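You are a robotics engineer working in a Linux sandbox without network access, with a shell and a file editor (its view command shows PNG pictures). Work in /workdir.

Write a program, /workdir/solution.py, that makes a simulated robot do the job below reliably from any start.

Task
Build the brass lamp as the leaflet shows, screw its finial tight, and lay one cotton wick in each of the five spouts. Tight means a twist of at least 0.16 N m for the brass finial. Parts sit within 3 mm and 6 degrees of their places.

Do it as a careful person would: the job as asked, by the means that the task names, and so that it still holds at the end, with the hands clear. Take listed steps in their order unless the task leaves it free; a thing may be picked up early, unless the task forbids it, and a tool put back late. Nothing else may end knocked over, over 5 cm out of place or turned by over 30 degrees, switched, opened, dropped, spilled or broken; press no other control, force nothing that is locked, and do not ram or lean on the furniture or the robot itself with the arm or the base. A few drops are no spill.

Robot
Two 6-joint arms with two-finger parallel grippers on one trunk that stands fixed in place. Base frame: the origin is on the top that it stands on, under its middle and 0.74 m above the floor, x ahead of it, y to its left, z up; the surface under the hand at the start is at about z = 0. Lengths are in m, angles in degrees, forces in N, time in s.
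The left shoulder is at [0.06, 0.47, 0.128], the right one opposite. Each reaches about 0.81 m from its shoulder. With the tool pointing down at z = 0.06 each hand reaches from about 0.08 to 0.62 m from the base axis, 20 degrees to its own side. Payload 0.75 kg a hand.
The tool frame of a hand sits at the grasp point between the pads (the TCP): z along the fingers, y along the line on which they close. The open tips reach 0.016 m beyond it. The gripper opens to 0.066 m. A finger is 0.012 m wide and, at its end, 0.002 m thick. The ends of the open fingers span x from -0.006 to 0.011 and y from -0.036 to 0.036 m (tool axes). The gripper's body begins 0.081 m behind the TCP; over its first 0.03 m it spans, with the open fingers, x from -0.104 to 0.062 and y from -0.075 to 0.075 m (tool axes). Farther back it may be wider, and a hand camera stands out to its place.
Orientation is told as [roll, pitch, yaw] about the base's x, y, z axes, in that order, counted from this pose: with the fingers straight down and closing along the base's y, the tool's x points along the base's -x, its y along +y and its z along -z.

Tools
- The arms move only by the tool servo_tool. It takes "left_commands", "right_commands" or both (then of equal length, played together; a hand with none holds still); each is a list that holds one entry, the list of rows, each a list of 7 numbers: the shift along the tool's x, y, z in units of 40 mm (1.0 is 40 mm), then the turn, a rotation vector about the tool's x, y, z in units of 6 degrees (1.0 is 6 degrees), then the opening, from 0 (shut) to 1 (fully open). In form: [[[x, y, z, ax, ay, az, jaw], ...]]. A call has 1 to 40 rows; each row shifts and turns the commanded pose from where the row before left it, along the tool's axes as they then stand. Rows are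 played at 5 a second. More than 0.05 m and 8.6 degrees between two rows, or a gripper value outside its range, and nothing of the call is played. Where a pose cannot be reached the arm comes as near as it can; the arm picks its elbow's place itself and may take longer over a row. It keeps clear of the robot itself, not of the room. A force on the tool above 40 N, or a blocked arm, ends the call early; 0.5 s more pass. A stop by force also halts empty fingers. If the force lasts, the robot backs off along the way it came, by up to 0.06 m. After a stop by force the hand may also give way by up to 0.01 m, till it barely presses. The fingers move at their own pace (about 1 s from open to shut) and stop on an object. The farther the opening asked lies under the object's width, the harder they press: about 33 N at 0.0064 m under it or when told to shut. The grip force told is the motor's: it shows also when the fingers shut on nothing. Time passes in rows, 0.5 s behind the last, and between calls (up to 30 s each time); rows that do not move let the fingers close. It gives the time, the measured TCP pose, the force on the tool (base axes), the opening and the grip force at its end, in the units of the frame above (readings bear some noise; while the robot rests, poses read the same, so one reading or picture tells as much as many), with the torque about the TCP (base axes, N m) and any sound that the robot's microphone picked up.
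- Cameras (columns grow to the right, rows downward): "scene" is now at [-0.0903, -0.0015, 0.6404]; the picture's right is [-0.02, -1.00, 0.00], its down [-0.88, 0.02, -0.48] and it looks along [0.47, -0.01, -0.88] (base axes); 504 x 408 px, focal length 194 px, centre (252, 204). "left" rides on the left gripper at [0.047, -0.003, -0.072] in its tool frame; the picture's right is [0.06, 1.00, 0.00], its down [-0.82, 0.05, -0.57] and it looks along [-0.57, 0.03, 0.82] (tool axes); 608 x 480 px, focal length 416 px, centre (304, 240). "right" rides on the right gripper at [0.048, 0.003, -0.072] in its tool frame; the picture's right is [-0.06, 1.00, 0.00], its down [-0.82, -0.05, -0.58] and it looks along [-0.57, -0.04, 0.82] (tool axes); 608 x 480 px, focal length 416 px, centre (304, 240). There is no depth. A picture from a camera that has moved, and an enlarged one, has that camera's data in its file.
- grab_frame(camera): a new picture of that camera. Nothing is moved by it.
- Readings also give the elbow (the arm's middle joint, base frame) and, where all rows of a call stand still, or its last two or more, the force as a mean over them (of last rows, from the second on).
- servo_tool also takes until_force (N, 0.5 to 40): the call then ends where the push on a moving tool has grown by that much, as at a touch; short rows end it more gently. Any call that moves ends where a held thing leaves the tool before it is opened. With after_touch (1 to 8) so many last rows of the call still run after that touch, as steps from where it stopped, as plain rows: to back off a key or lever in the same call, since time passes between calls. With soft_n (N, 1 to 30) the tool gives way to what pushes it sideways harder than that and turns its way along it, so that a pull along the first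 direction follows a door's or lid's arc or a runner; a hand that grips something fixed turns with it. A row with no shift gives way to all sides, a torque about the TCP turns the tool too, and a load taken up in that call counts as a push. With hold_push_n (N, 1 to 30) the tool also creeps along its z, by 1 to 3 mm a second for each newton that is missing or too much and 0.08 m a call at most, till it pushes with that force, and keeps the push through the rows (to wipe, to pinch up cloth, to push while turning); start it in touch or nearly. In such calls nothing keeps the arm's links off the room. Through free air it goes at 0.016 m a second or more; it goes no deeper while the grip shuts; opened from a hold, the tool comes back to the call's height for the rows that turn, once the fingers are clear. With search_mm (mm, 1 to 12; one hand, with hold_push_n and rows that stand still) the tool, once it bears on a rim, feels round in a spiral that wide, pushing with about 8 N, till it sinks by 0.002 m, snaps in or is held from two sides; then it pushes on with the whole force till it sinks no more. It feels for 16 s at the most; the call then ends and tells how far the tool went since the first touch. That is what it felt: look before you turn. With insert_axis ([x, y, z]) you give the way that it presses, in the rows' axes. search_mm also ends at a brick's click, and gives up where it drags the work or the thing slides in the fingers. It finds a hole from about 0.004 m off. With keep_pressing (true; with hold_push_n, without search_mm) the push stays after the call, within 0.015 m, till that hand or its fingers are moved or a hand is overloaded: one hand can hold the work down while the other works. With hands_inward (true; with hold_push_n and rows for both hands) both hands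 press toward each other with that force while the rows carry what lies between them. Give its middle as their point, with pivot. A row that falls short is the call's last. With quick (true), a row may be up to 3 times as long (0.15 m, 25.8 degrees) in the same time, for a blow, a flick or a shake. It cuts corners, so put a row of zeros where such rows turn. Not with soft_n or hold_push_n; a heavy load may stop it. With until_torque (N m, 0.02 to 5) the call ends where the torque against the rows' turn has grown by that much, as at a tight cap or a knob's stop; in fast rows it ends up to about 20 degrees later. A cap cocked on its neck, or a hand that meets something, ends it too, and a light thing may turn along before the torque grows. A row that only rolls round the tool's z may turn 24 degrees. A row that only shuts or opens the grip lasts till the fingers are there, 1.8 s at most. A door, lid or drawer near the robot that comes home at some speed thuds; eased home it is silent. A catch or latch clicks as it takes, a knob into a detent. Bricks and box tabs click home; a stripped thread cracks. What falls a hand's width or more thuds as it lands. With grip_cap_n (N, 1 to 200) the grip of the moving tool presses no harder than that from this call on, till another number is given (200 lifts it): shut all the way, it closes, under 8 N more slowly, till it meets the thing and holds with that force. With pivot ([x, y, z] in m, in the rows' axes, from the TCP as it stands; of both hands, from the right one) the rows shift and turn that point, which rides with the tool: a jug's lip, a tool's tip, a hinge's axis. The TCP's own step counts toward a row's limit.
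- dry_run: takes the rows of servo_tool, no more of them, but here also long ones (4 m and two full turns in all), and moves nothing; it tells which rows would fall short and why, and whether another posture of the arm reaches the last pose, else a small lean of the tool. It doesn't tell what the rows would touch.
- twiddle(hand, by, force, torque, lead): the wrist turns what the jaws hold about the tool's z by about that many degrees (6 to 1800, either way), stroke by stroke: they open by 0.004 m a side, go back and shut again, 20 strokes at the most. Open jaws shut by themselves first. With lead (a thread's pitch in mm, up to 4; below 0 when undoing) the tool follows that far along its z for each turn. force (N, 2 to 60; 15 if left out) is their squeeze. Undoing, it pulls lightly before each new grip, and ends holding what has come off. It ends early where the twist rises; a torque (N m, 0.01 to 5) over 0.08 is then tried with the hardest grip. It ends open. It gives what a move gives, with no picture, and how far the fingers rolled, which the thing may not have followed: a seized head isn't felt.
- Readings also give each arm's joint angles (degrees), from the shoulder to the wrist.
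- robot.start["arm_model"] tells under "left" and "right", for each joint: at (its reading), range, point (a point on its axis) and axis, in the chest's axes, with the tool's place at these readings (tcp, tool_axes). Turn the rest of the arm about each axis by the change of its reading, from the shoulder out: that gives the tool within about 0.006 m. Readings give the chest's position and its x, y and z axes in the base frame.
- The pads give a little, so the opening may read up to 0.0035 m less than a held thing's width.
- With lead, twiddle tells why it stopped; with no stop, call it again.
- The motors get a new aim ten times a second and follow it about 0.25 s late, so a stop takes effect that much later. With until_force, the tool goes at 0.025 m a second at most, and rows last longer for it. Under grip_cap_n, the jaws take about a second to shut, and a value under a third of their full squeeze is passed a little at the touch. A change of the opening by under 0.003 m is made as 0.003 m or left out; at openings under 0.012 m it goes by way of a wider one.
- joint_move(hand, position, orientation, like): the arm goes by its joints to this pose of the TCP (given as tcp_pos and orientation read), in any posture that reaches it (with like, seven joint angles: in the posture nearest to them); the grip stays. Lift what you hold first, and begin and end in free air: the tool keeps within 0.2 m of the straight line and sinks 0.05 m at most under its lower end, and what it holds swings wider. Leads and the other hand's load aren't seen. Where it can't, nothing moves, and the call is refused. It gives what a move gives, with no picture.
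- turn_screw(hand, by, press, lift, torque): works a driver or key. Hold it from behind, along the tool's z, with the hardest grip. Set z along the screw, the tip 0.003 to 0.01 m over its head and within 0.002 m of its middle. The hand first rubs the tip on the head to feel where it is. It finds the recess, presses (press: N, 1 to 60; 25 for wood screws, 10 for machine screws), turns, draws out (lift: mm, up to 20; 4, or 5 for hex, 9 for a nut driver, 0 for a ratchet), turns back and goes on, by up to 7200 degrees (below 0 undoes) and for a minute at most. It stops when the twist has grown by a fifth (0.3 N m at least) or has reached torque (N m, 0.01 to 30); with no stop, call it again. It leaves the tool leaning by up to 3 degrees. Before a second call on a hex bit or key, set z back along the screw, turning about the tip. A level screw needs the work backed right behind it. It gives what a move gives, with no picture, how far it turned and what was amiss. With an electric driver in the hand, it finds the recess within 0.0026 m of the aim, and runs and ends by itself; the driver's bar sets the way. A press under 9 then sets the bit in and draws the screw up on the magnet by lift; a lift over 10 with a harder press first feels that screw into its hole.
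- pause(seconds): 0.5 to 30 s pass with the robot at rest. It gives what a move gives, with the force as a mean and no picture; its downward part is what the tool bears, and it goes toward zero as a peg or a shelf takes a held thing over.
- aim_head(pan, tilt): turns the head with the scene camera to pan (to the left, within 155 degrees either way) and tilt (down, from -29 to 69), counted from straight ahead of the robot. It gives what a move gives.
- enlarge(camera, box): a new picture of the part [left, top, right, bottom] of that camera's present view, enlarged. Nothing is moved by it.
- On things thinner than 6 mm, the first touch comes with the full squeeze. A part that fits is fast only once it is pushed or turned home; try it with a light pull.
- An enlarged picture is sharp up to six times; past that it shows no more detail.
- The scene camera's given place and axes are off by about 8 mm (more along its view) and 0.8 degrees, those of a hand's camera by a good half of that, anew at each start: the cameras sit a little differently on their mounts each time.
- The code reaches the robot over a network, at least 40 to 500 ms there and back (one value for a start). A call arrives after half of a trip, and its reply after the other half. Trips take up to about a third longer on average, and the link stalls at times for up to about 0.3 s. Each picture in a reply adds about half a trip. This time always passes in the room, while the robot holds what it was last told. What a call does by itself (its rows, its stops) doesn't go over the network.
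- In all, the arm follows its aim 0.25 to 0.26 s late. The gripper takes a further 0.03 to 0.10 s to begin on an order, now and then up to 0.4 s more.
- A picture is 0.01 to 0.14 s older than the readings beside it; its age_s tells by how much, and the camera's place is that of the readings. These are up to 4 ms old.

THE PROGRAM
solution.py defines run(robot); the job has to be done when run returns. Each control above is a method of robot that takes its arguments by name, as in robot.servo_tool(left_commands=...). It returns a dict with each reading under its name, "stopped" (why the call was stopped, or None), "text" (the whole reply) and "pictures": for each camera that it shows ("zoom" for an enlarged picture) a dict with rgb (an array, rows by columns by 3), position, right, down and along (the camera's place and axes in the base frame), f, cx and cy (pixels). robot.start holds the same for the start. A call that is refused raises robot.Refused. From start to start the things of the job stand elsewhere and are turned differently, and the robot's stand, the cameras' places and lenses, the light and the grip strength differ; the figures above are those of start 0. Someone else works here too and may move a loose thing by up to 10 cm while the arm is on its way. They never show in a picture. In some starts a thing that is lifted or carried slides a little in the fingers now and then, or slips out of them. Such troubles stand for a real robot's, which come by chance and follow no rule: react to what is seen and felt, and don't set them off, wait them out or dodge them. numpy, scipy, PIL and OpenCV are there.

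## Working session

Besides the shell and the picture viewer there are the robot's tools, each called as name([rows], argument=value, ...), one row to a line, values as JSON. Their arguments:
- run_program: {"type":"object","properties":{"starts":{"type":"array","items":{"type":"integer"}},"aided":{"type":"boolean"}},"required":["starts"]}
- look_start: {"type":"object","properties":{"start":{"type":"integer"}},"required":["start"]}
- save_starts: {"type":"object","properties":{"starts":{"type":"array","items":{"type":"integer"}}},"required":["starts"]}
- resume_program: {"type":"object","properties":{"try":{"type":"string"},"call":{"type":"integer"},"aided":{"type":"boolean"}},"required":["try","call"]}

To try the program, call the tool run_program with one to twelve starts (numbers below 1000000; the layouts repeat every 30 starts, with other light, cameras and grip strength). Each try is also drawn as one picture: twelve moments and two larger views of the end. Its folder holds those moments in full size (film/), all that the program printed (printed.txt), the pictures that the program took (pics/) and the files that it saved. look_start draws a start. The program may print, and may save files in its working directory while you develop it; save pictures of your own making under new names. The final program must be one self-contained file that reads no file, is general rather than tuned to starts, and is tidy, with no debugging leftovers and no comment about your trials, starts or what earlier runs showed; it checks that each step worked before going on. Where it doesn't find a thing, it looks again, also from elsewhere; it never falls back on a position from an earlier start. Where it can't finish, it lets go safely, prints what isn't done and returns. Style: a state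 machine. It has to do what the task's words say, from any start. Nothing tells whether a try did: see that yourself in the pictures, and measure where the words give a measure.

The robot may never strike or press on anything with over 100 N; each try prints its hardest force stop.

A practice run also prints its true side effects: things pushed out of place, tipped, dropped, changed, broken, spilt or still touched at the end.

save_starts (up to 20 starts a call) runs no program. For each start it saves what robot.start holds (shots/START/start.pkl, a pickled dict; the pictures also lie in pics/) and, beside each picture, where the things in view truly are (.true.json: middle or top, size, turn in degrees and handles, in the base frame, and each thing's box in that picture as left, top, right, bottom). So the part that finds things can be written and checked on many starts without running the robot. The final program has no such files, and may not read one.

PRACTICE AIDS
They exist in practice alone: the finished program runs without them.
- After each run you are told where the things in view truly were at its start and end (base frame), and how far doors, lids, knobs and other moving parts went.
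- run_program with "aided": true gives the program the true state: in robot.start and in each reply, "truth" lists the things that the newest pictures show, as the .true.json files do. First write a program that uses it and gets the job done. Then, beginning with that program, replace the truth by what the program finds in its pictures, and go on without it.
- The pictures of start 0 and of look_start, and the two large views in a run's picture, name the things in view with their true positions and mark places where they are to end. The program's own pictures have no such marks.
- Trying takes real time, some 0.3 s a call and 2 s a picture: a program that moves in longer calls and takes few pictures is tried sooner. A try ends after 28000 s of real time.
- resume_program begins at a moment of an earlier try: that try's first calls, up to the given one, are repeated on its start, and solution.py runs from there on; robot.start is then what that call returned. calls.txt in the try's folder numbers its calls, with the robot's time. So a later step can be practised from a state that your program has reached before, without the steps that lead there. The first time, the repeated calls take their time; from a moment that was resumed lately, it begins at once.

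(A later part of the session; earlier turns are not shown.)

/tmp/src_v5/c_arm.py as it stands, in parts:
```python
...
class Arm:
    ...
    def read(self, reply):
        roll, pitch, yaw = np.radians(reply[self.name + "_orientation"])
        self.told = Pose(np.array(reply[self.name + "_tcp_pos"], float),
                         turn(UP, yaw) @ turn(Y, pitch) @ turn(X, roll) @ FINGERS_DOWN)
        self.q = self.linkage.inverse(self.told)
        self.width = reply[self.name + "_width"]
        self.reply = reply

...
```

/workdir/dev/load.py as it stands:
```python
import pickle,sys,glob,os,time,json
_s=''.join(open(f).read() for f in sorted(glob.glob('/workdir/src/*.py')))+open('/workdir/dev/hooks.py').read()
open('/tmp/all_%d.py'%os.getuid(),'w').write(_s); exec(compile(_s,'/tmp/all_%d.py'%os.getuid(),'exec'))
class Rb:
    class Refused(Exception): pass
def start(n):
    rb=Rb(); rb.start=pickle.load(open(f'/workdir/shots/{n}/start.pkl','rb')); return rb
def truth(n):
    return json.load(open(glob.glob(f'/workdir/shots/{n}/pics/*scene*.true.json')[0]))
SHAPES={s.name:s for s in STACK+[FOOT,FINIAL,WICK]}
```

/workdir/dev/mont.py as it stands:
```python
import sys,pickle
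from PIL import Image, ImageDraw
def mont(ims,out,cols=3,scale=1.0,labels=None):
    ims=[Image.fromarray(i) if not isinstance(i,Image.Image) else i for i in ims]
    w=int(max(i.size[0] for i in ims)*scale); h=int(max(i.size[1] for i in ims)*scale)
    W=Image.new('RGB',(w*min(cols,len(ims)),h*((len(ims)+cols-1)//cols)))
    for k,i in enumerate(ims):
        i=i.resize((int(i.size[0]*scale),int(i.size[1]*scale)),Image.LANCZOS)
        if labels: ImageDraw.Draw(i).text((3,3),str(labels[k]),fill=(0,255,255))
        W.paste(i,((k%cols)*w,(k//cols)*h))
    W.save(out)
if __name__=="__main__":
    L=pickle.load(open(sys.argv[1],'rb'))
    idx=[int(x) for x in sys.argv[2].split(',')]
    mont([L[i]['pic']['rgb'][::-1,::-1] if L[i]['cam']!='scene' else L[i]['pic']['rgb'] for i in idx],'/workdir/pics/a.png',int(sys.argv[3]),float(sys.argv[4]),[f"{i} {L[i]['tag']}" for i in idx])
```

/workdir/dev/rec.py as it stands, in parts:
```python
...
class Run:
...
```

```bash
cd /workdir && cat > /tmp/g3.py <<'E'
exec(open('/workdir/dev/rec.py').read().split("if __name__")[0])
r=Run('017_start42')
for c in (63,64,65,66,67,74,75,76,77):
    n,a,rep=r.record[c-1]; k=[e for e in r.kept if e.get('kind')=='move' and e['call']==c]
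    print(c,n,[l for l in rep['text'].split('\n') if not l.startswith(('left_','right_','chest','time','head','truth'))][:3] if c in(64,74) else '',np.array(rep['left_joint angles']),rep['left_contact_force'],rep['left_moment'])
    for e in k: print('    want',np.degrees(e['path'][-1]),'got',np.degrees(e['q']),'cmd',np.degrees(e['command']))
E
python /tmp/g3.py | cut -c1-420; grep "plan bell" runs/017_start42/printed.txt
```

```text
63 servo_tool  [ 78.6  35.2   0.   60.5 -57.   95.2 100.1] [-0.7, 0.6, 0.0] [0.14, -0.07, 0.16]
    want [ -78.61   35.28   60.69   56.98   94.81 -100.34] got [ -78.59   35.19   60.55   57.05   95.18 -100.14] cmd [ -78.59   34.94   60.63   57.57   94.68 -100.48]
64 servo_tool ['left hand out of reach, approached as far as the arm can: row 4 (row 4: the arm would meet the other arm; short by 0.006 m and 0.0 degrees)', "left joints allow a turn about the tool's z of: [270.0, 0.0]"] [ 78.6  35.3   0.   62.4 -56.8  93.9 101.8] [-0.2, -2.1, -0.4] [0.16, -0.06, 0.17]
    want [ -78.62   36.34   63.66   56.75   92.67 -103.77] got [ -78.58   35.39   62.31   56.84   93.98 -101.79] cmd [ -78.62   36.     63.6    57.33   92.56 -103.91]
65 servo_tool  [ 78.6  35.1   0.   60.6 -56.9  95.  100.5] [-2.6, 12.7, -5.6] [-0.16, -0.07, -0.17]
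    want [ -78.61   35.87   62.34   56.83   93.68 -102.29] got [ -78.62   35.15   60.5    57.     95.03 -100.46] cmd [ -78.74   35.54   61.46   57.44   93.92 -102.15]
66 servo_tool  [ 78.6  34.5   0.   57.7 -57.   96.9  97.3] [0.6, -0.3, -7.8] [-0.14, 0.11, -0.17]
    want [-78.62  35.02  59.77  57.06  95.52 -99.75] got [-78.61  34.54  57.66  57.09  96.93 -97.35] cmd [-78.74  32.07  58.88  57.8   95.75 -99.61]
67 servo_tool  [ 78.7  34.7   0.   58.7 -57.1  96.5  98.5] [0.2, 1.7, -1.0] [0.13, -0.05, 0.09]
    want [ -78.61   35.32   60.61   56.97   94.88 -100.35] got [-78.67  34.74  58.63  57.15  96.52 -98.51] cmd [ -78.74   34.99   60.55   57.56   94.75 -100.49]
74 servo_tool ["left joints allow a turn about the tool's z of: [250.0, -90.0]"] [ 79.   36.9   0.   38.6 -61.6 106.6  83.6] [2.7, -14.9, 2.4] [0.08, 0.17, 0.16]
    want [-78.92  36.4   43.15  60.88 104.59 -86.93] got [-78.98  36.83  38.69  61.65 106.5  -83.65] cmd [-79.05  33.44  43.1   61.62 104.39 -87.07]
75 servo_tool  [ 79.   36.8   0.   38.8 -61.5 106.3  84.2] [2.6, -14.7, 1.7] [0.11, -0.01, 0.2]
    want [-78.92  36.4   43.15  60.88 104.59 -86.93] got [-78.99  36.91  38.59  61.55 106.31 -84.14] cmd [-78.91  33.44  43.1   61.46 104.39 -87.07]
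76 pause  [ 79.   36.8   0.   38.8 -61.4 106.3  84.2] [2.2, -12.9, 1.0] [0.14, 0.01, 0.19]
77 servo_tool  [ 60.2  24.2   0.   97.9 -51.9  84.7 126.7] [1.1, -1.4, -0.1] [0.21, -0.03, 0.12]
    want [ -60.27   25.31   98.75   52.3    84.6  -128.13] got [ -60.23   24.19   97.87   51.96   84.69 -126.78] cmd [ -60.35   25.13   98.78   52.75   84.6  -128.27]
[ 40    89] plan bell piece thread left 1.08 tilt 55.00 goal [0. 0. 1.] [ -60.   30.  100.   53.   81. -133.] [ -78.   40.   73.   56.   83. -114.]
[ 87   172] plan bell piece thread left 1.49 tilt 55.00 goal [0. 0. 1.] [ -62.   22.  113.   65.   67. -131.] [ -77.   25.  100.   71.   54. -111.]
```

```bash
cd /workdir; wc -l src/*.py; cat src/a_base.py src/c_arm.py
```

```text
   152 src/a_base.py
   247 src/b_picture.py
   316 src/c_arm.py
   256 src/d_shapes.py
   197 src/e_world.py
   245 src/f_find.py
   328 src/g_plan.py
   135 src/h_rig.py
   785 src/i_job.py
  2661 total
"""Builds the brass lamp: stem pieces, oil dish, sleeve, finial and five wicks.

The work board defines the frame in which everything is planned. Each arm calibrates
itself against the board's edges and its own fingers, parts are located by fitting their
outlines to pictures, and a state machine (class Job) runs and checks the leaflet's steps.
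Lengths are in metres and angles in radians unless a name says otherwise.
"""
import itertools
import math
from dataclasses import dataclass

import cv2
import numpy as np
from scipy import ndimage
from scipy.optimize import least_squares
from scipy.sparse.csgraph import dijkstra

MM = 0.001
DEG = math.pi / 180
X, Y, UP = np.eye(3)


class Setback(Exception):
    """A step did not work out; the state machine looks again and retries."""


class Stopped(Setback):
    """The robot has ended a move early."""


# ---------------------------------------------------------------------------- geometry

def norm(v):
    return np.linalg.norm(v, axis=-1)


def unit(v):
    v = np.asarray(v, float)
    return v / np.maximum(norm(v), 1e-12)[..., None]


def flat(v):
    return np.asarray(v, float) * [1, 1, 0]


def wrap(angle):
    return (angle + math.pi) % (2 * math.pi) - math.pi


def heading(angle):
    return np.stack([np.cos(angle), np.sin(angle), np.zeros_like(angle, float)], -1)


def angle_between(a, b):
    return np.arccos(np.clip(np.sum(unit(a) * unit(b), -1), -1, 1))


def rotation(vector):
    """Rotation matrices for rotation vectors."""
    vector = np.asarray(vector, float)
    angle = norm(vector)[..., None, None]
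    k = np.cross(np.eye(3), unit(vector)[..., None, :])
    return np.eye(3) + np.sin(angle) * k + (1 - np.cos(angle)) * k @ k


def turn(axis, angle):
    return rotation(np.multiply.outer(angle, axis))


def rotation_vector(R):
    """Inverse of rotation(), for angles short of a half turn."""
    skew = np.stack([R[..., 2, 1] - R[..., 1, 2], R[..., 0, 2] - R[..., 2, 0],
                     R[..., 1, 0] - R[..., 0, 1]], -1) / 2
    cosine = (np.trace(R, axis1=-2, axis2=-1) - 1) / 2
    return unit(skew) * np.arctan2(norm(skew), cosine)[..., None]


def swing(a, b):
    """The shortest rotation that takes direction a to direction b."""
    axis = np.cross(a, b)
    if norm(axis) < 1e-9:
        axis = np.cross(a, X if abs(a[0]) < 0.9 else Y)
    return rotation(unit(axis) * angle_between(a, b))


@dataclass
class Pose:
    """A position and an orientation, or stacks of them."""
    p: np.ndarray
    R: np.ndarray

    def __matmul__(self, other):
        return Pose(self.p + (self.R @ other.p[..., None])[..., 0], self.R @ other.R)

    def __getitem__(self, index):
        return Pose(self.p[index], self.R[index])

    @property
    def axis(self):
        return self.R[..., 2]

    def inverse(self):
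        back = np.swapaxes(self.R, -1, -2)
        return Pose(-(back @ self.p[..., None])[..., 0], back)

    def apply(self, points):
        return points @ np.swapaxes(self.R, -1, -2) + self.p[..., None, :]

    def at(self, point):
        return self.p + self.R @ np.asarray(point, float)

    def shifted(self, shift):
        return Pose(self.p + shift, self.R)

    def nudged(self, twist):
        """Shifted by twist[:3] and turned about its own origin by twist[3:]."""
        return Pose(self.p + twist[..., :3], rotation(twist[..., 3:]) @ self.R)

    def minus(self, other):
        """The twist that nudges other onto this pose."""
        spin = rotation_vector(self.R @ np.swapaxes(other.R, -1, -2))
        return np.concatenate([self.p - other.p, spin], -1)

    def flattened(self):
        """As a plain list of poses, whatever the shape of the stack."""
        shape = np.broadcast_shapes(self.p.shape[:-1], self.R.shape[:-2])
        return Pose(np.broadcast_to(self.p, shape + (3,)).reshape(-1, 3),
                    np.broadcast_to(self.R, shape + (3, 3)).reshape(-1, 3, 3))

    @staticmethod
    def stack(poses):
        return Pose(np.array([pose.p for pose in poses]), np.array([pose.R for pose in poses]))

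    @staticmethod
    def upright(point, yaw=0.0):
        return Pose(point + np.zeros(np.shape(yaw) + (3,)), turn(UP, yaw))

    @staticmethod
    def along(point, axis):
        return Pose(np.asarray(point, float),
                    turn(UP, math.atan2(axis[1], axis[0])) @ turn(Y, angle_between(axis, UP)))


ORIGIN = Pose(np.zeros(3), np.eye(3))
FINGERS_DOWN = np.diag([-1.0, 1.0, -1.0])


def tool_axes(yaw, tilt=0.0):
    """Fingers down, then swung by tilt to point toward the heading yaw."""
    return turn(UP, yaw) @ turn(Y, -np.asarray(tilt)) @ FINGERS_DOWN


# ---------------------------------------------------------------------------- the arms

FULL_OPENING = 0.066
FINGERTIP = np.array([3.1, 0, 16]) * MM
# Corners of a finger as the hand camera sees it, in tool axes with y from the pad outward.
FINGER = np.array([[15.9, 17.6, -20], [8.4, 0.9, 17.3], [7.5, 0.1, 15.9], [-1.3, 0.1, 16],
                   [-13.7, 3.5, -20]]) * MM


class Linkage:
    """An arm's nominal kinematics. Joints: waist, shoulder, elbow, forearm, wrist, hand."""

    def __init__(self, model, chest):
        joints = [0, 1, 3, 4, 5, 6]
        at = np.radians(model["at"])[joints]
        points = np.array(model["point"])[joints] + chest
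        axes = np.array(model["axis"])[joints]
        self.shoulder, elbow, wrist = points[1], points[2], points[4]
        self.lengths = norm(np.diff([self.shoulder, elbow, wrist, model["tcp"] + chest], axis=0))
        self.signs = np.sign([axes[0] @ UP, 1, 1, axes[3] @ (wrist - elbow), 1,
                              axes[5] @ model["tool_axes"][2]])
        upper = elbow - self.shoulder
        self.crank = math.atan2(upper @ heading(at[0] * self.signs[0]), upper[2]) - at[1]
        self.limits = np.sort(np.radians(model["range"])[joints] * self.signs[:, None], 1)
        self.limits[2] = self.crank + 4 * DEG, min(159 * DEG, self.limits[2, 1])
        self.limits[4, 0] = 7 * DEG

    def chain(self, q):
        """The elbow, the wrist, the tool's pose and the forearm's and wrist's axes."""
        waist = turn(UP, q[..., 0])
        elbow = self.shoulder + self.lengths[0] * (waist @ turn(Y, q[..., 1] + self.crank))[..., 2]
        forearm = waist @ turn(Y, q[..., 1] + q[..., 2]) @ turn(UP, q[..., 3])
        wrist = elbow + self.lengths[1] * forearm[..., 2]
        R = forearm @ turn(Y, q[..., 4]) @ turn(UP, q[..., 5])
        return elbow, wrist, Pose(wrist + self.lengths[2] * R[..., 2], R), forearm

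    def forward(self, q):
        return self.chain(q)[2]

    def inverse(self, pose):
        """Joint angles with the elbow up; not a number where the pose is out of reach."""
        a, b, c = self.lengths
        reach = pose.p - c * pose.axis - self.shoulder
        waist = np.arctan2(reach[..., 1], reach[..., 0])
        span = np.where(norm(reach) < a + b + 1 * MM, np.minimum(norm(reach), a + b - 1e-9), np.nan)
        lean = np.arctan2(norm(reach[..., :2]), reach[..., 2])
        with np.errstate(invalid="ignore"):
            upper = lean - np.arccos((a * a + span * span - b * b) / (2 * a * span))
            fore = lean + np.arccos((b * b + span * span - a * a) / (2 * b * span))
        R = turn(Y, -fore) @ turn(UP, -waist) @ pose.R
        shoulder = upper - self.crank
        return np.stack([waist, shoulder, fore - shoulder, np.arctan2(R[..., 1, 2], R[..., 0, 2]),
                         np.arccos(np.clip(R[..., 2, 2], -1, 1)),
                         np.arctan2(R[..., 2, 1], -R[..., 2, 0])], -1)

    def allows(self, q, margin=1 * DEG):
        """Within the joints' ranges, and clear of folding up and of a straight elbow or wrist."""
        return np.all((q > self.limits[:, 0] + margin) & (q < self.limits[:, 1] - margin), -1)

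    def weight_torques(self, q, load):
        """The torque of the links' weight and a load (kg) about each joint."""
        elbow, wrist, tool, forearm = self.chain(q)
        lumps = ((elbow, 0.8), (wrist, 0.95), (tool.p, 0.33 + load))
        side = heading(q[..., 0] + math.pi / 2)
        joints = ((self.shoulder, side), (elbow, side), (wrist, forearm[..., 2]),
                  (wrist, forearm[..., 1]))
        torques = np.zeros(np.shape(q))
        for joint, (point, axis) in enumerate(joints, 1):
            for place, mass in lumps:
                if joint == 1 or place is not elbow:
                    torques[..., joint] += np.sum(np.cross(place - point, -9.8 * mass * UP) * axis, -1)
        return torques


class Calibration:
    """Joint offsets and the true places of an arm's base and camera, from sightings."""
    DOUBT = np.concatenate([np.array([1.0, 0.5, 0.5, 2.5, 2.0, 1.2]) * DEG,
                            [0.012, 0.012, 0.0015], np.array([0.35, 0.35, 1.0]) * DEG,
                            [0.005, 0.004, 0.005], np.array([0.5, 0.5, 0.7]) * DEG])

    def __init__(self, linkage, mount):
        self.linkage, self.told_mount = linkage, mount
        self.sightings, self.finger_sightings = [], []
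        self.set(np.zeros(18))

    def set(self, values):
        self.values, self.offsets = values, values[:6]
        pivot = Pose(self.linkage.shoulder, np.eye(3))
        self.base = pivot.nudged(values[6:12]) @ pivot.inverse()
        self.mount = self.told_mount.nudged(values[12:])

    def tool(self, q):
        return self.base @ self.linkage.forward(q + self.offsets)

    def joints(self, pose):
        return self.linkage.inverse(self.base.inverse() @ pose) - self.offsets

    def camera(self, q):
        return self.tool(q) @ self.mount

    @staticmethod
    def sighting(picture, fit):
        """The camera pose that a fit found, and weights for departures from it."""
        values, vectors = np.linalg.eigh(fit.information + np.eye(6))
        root = np.sqrt(np.maximum(values, 1))
        pose = corrected_camera(picture, fit)
        return pose.p, pose.R, root[:, None] * vectors.T, vectors.T @ fit.pull / root

    def add_board(self, q, picture, fit):
        self.sightings.append((q, *self.sighting(picture, fit)))

    def add_fingers(self, picture, fit):
        self.finger_sightings.append(self.sighting(picture, fit))

    def solve(self):
        """Refits the values; returns each board sighting's misfit in standard deviations."""
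        boards = [np.array(column) for column in zip(*self.sightings)]
        fingers = [np.array(column) for column in zip(*self.finger_sightings)]

        def misfit(camera, p, R, weights, pull):
            return (weights @ camera.minus(Pose(p, R))[..., None])[..., 0] + pull

        def residuals(scaled):
            self.set(scaled * self.DOUBT)
            parts = [scaled]
            if fingers:
                parts.append(misfit(self.mount, *fingers).ravel() / math.sqrt(len(fingers[0])))
            if boards:
                parts.append(misfit(self.camera(boards[0]), *boards[1:]).ravel())
            return np.concatenate(parts)

        result = least_squares(residuals, self.values / self.DOUBT, loss="soft_l1", f_scale=2,
                               max_nfev=25, ftol=1e-4)
        self.set(result.x * self.DOUBT)
        return norm(misfit(self.camera(boards[0]), *boards[1:])) if boards else np.zeros(0)


def finger_outline(picture, tool, width):
    eye = tool.inverse().at(picture.pose.p)
    for side in (-1, 1):
        corners = (FINGER + [0, width / 2, 0]) * [1, side, 1]
        for a, b, outward in ((0, 1, X + side * Y), (2, 3, UP - side * Y), (3, 4, -X - side * Y)):
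            along = corners[b] - corners[a]
            points = corners[a] + np.outer(np.linspace(0.12, 0.88, 6 if a == 2 else 14), along)
            yield tool.apply(points), sight_normals(eye, points, along, outward) @ tool.R.T, finger_edge


class Arm:
    """One arm, driven joint by joint so that sag and friction can be allowed for.

    A joint rests anywhere in a band about its command. The band's two ends are predicted
    from the weight on the joint; the command itself is tracked from call to call.
    """
    SAG = np.array([0, 0.19, 0.12, 0.95, 0.42, 0]) * DEG
    DRAG = np.array([0, 0.09, 0, 0, 0, 0]) * DEG
    STICK = np.array([0.13, 0.53, 0.41, 0.08, 0.18, 0.14]) * DEG

    def __init__(self, robot, name):
        self.robot, self.name = robot, name
        start = robot.start
        self.linkage = Linkage(start["arm_model"][name], np.array(start["chest position"]))
        self.side = np.sign(self.linkage.shoulder[1])
        self.held = None
        self.calibrated = self.parking = False
        self.bias = np.zeros(3)  # where this arm finds the rod, less where the head sees it
        self.shunned = []  # postures that have given trouble
        self.read(start)
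        self.jaw = self.width
        self.lose_track()
        self.calibration = Calibration(
            self.linkage, self.told.inverse() @ Picture(start["pictures"][name]).told)

    def read(self, reply):
        roll, pitch, yaw = np.radians(reply[self.name + "_orientation"])
        self.told = Pose(np.array(reply[self.name + "_tcp_pos"], float),
                         turn(UP, yaw) @ turn(Y, pitch) @ turn(X, roll) @ FINGERS_DOWN)
        self.q = self.linkage.inverse(self.told)
        self.width = reply[self.name + "_width"]
        self.reply = reply

    @property
    def pose(self):
        return self.calibration.tool(self.q)

    @property
    def load_pose(self):
        return self.pose @ self.held.pose

    def joints(self, pose):
        return self.calibration.joints(pose)

    def band(self, q):
        """Joint angle minus command for a joint that last moved up, and down."""
        torque = self.linkage.weight_torques(q, self.held.shape.mass if self.held else 0.0)
        friction = self.STICK + self.DRAG * np.abs(torque)
        return self.SAG * torque - friction, self.SAG * torque + friction

    def lose_track(self):
        """Guesses the command after a call that has changed it in its own way."""
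        self.command, self.tracked = self.q - np.mean(self.band(self.q), 0), False

    def jump(self, q):
        """Goes there by joint_move, after which the command is known exactly."""
        self.command = q - np.mean(self.band(q), 0)
        goal = self.linkage.forward(self.command)
        R = goal.R @ FINGERS_DOWN
        angles = math.atan2(R[2, 1], R[2, 2]), -math.asin(R[2, 0]), math.atan2(R[1, 0], R[0, 0])
        self.read(self.robot.joint_move(
            hand=self.name, position=goal.p.tolist(), orientation=np.degrees(angles).tolist(),
            like=np.degrees(np.insert(q * self.linkage.signs, 2, 0)).tolist()))
        self.tracked = True

    def regain_track(self):
        """Makes the command known again, drawing a nearly straight arm in a little for it."""
        if not self.tracked:
            tool = self.linkage.forward(self.q)
            inward = unit(flat(self.linkage.shoulder - tool.p)) * ramp(self.q[2], 30 * DEG, 20 * DEG)
            self.jump(self.linkage.inverse(tool.shifted(4 * MM * inward)))

    def commands_for(self, path):
        """Joint commands that lead the joints from where they are along this path."""
        low, high = self.band(path)
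        lag, before, commands = self.q - self.command, self.q, []
        for q, up, down in zip(path, low, high):
            moving = ramp(np.abs(q - before), 0.01 * DEG, 0.04 * DEG)
            lag = lag + moving * (np.where(q > before, up, down) - lag)
            commands.append(q - lag)
            before = q
        return np.array(commands)

    def rows_for(self, commands, quick):
        """servo_tool rows for these commands."""
        commands = np.vstack([self.command, commands])
        while True:
            poses = self.linkage.forward(commands)
            steps = poses[:-1].inverse() @ poses[1:]
            spins = rotation_vector(steps.R)
            long = np.nonzero((norm(steps.p) > 0.049) | (norm(spins) > (25 if quick else 8.5) * DEG))[0]
            if len(long) == 0:
                break
            commands = np.insert(commands, long + 1, (commands[long] + commands[long + 1]) / 2, 0)
        jaw = np.full((len(spins), 1), np.clip(self.jaw / FULL_OPENING, 0, 1))
        return np.hstack([steps.p / 0.04, spins / (6 * DEG), jaw])

    def learn(self, before, commands):
        """Corrects the tracked command by where the joints have stopped after these commands."""
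        expected = before
        for command, low, high in zip(commands, *self.band(commands)):
            expected = np.clip(expected, command + low, command + high)
        self.command = self.command + 0.35 * np.clip(self.q - expected, -2 * DEG, 2 * DEG)

    def timed(self, waypoints, speed=0.04):
        """One set of joint angles per row along the waypoints, easing in and out."""
        corners = np.vstack([self.q, waypoints])
        shares = np.linspace(0, 1, 9)[1:, None, None]
        dense = corners[:-1] + shares * np.diff(corners, axis=0)
        dense = np.vstack([self.q, dense.swapaxes(0, 1).reshape(-1, 6)])
        poses = self.linkage.forward(dense)
        steps = poses[1:].minus(poses[:-1])
        rows = np.maximum(norm(steps[:, :3]) / speed, norm(steps[:, 3:]) / (7 * DEG))
        rows = np.maximum(rows, np.abs(np.diff(dense, axis=0)).max(1) / (10 * DEG))
        done = np.concatenate([[0], np.cumsum(rows + 1e-9)])
        count = math.ceil(done[-1] + (1.2 if speed * done[-1] > 0.012 else 0))
        pace = np.minimum(np.minimum(np.arange(count) + 0.7, count - np.arange(count) - 0.55), 1.4)
        marks = np.cumsum(pace) / pace.sum() * done[-1]
        return np.column_stack([np.interp(marks, done, column) for column in dense.T])

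    def send(self, rows, **options):
        reply = self.robot.servo_tool(**{self.name + "_commands": [np.asarray(rows).tolist()]}, **options)
        self.read(reply)
        if reply["stopped"]:
            self.lose_track()
            raise Stopped(f"the {self.name} arm was stopped: {reply['stopped']}")

    def follow(self, path, still=0, touching=False, **options):
        """Plays one set of joint angles per row, then some rows that stand still."""
        if not self.linkage.allows(path, 0).all() or np.abs(np.diff(path, axis=0)).max(initial=0) > 1:
            raise Setback(f"the {self.name} arm can't follow that path")
        before, commands = self.q, self.commands_for(path)
        rows = self.rows_for(np.vstack([commands] + [commands[-1]] * still), options.get("quick"))
        for first in range(0, len(rows), 40):
            self.send(rows[first:first + 40], **options)
        self.command = commands[-1]
        keep(kind="move", arm=self.name, before=before, path=path, q=self.q, command=self.command, held=self.held and self.held.shape.name, still=still, learning=not touching, force=self.reply[self.name + "_contact_force"])  # dev
        if not touching:
            self.learn(before, commands)

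    def line(self, start, goal):
        """Joint angles along a straight line of the tool."""
        twist = goal.minus(start)
        count = 1 + int(max(norm(twist[:3]) / 0.008, norm(twist[3:]) / (4 * DEG)))
        twists = np.outer(np.arange(1, count + 1) / count, twist)
        path = self.joints(start.nudged(twists))
        if not self.linkage.allows(path).all():
            raise Setback(f"the {self.name} arm can't go straight there")
        return path

    def glide(self, goal, speed=0.012, still=0, touching=False):
        """Moves the tool straight to the goal; speed is the distance per row."""
        self.follow(self.timed(self.line(self.pose, goal), speed), still, touching)

    def settle(self, goal, tolerance, point=FINGERTIP, tries=8):
        """Glides there and corrects till a point of the tool is close enough; returns its miss."""
        for attempt in range(tries):
            self.glide(goal, speed=0.008, still=2)
            miss = self.pose.at(point) - goal.at(point)
            log("     settle", miss / MM)  # dev
            blocked = attempt > 0 and norm(miss) > 8 * MM
            if blocked or norm(miss / tolerance) < 1.12 ** attempt:
                break
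        return norm(miss)

    def set_jaw(self, width, rows=1, **options):
        self.jaw = width
        self.send([[0.0] * 6 + [float(np.clip(width / FULL_OPENING, 0, 1))]] * rows, **options)
```

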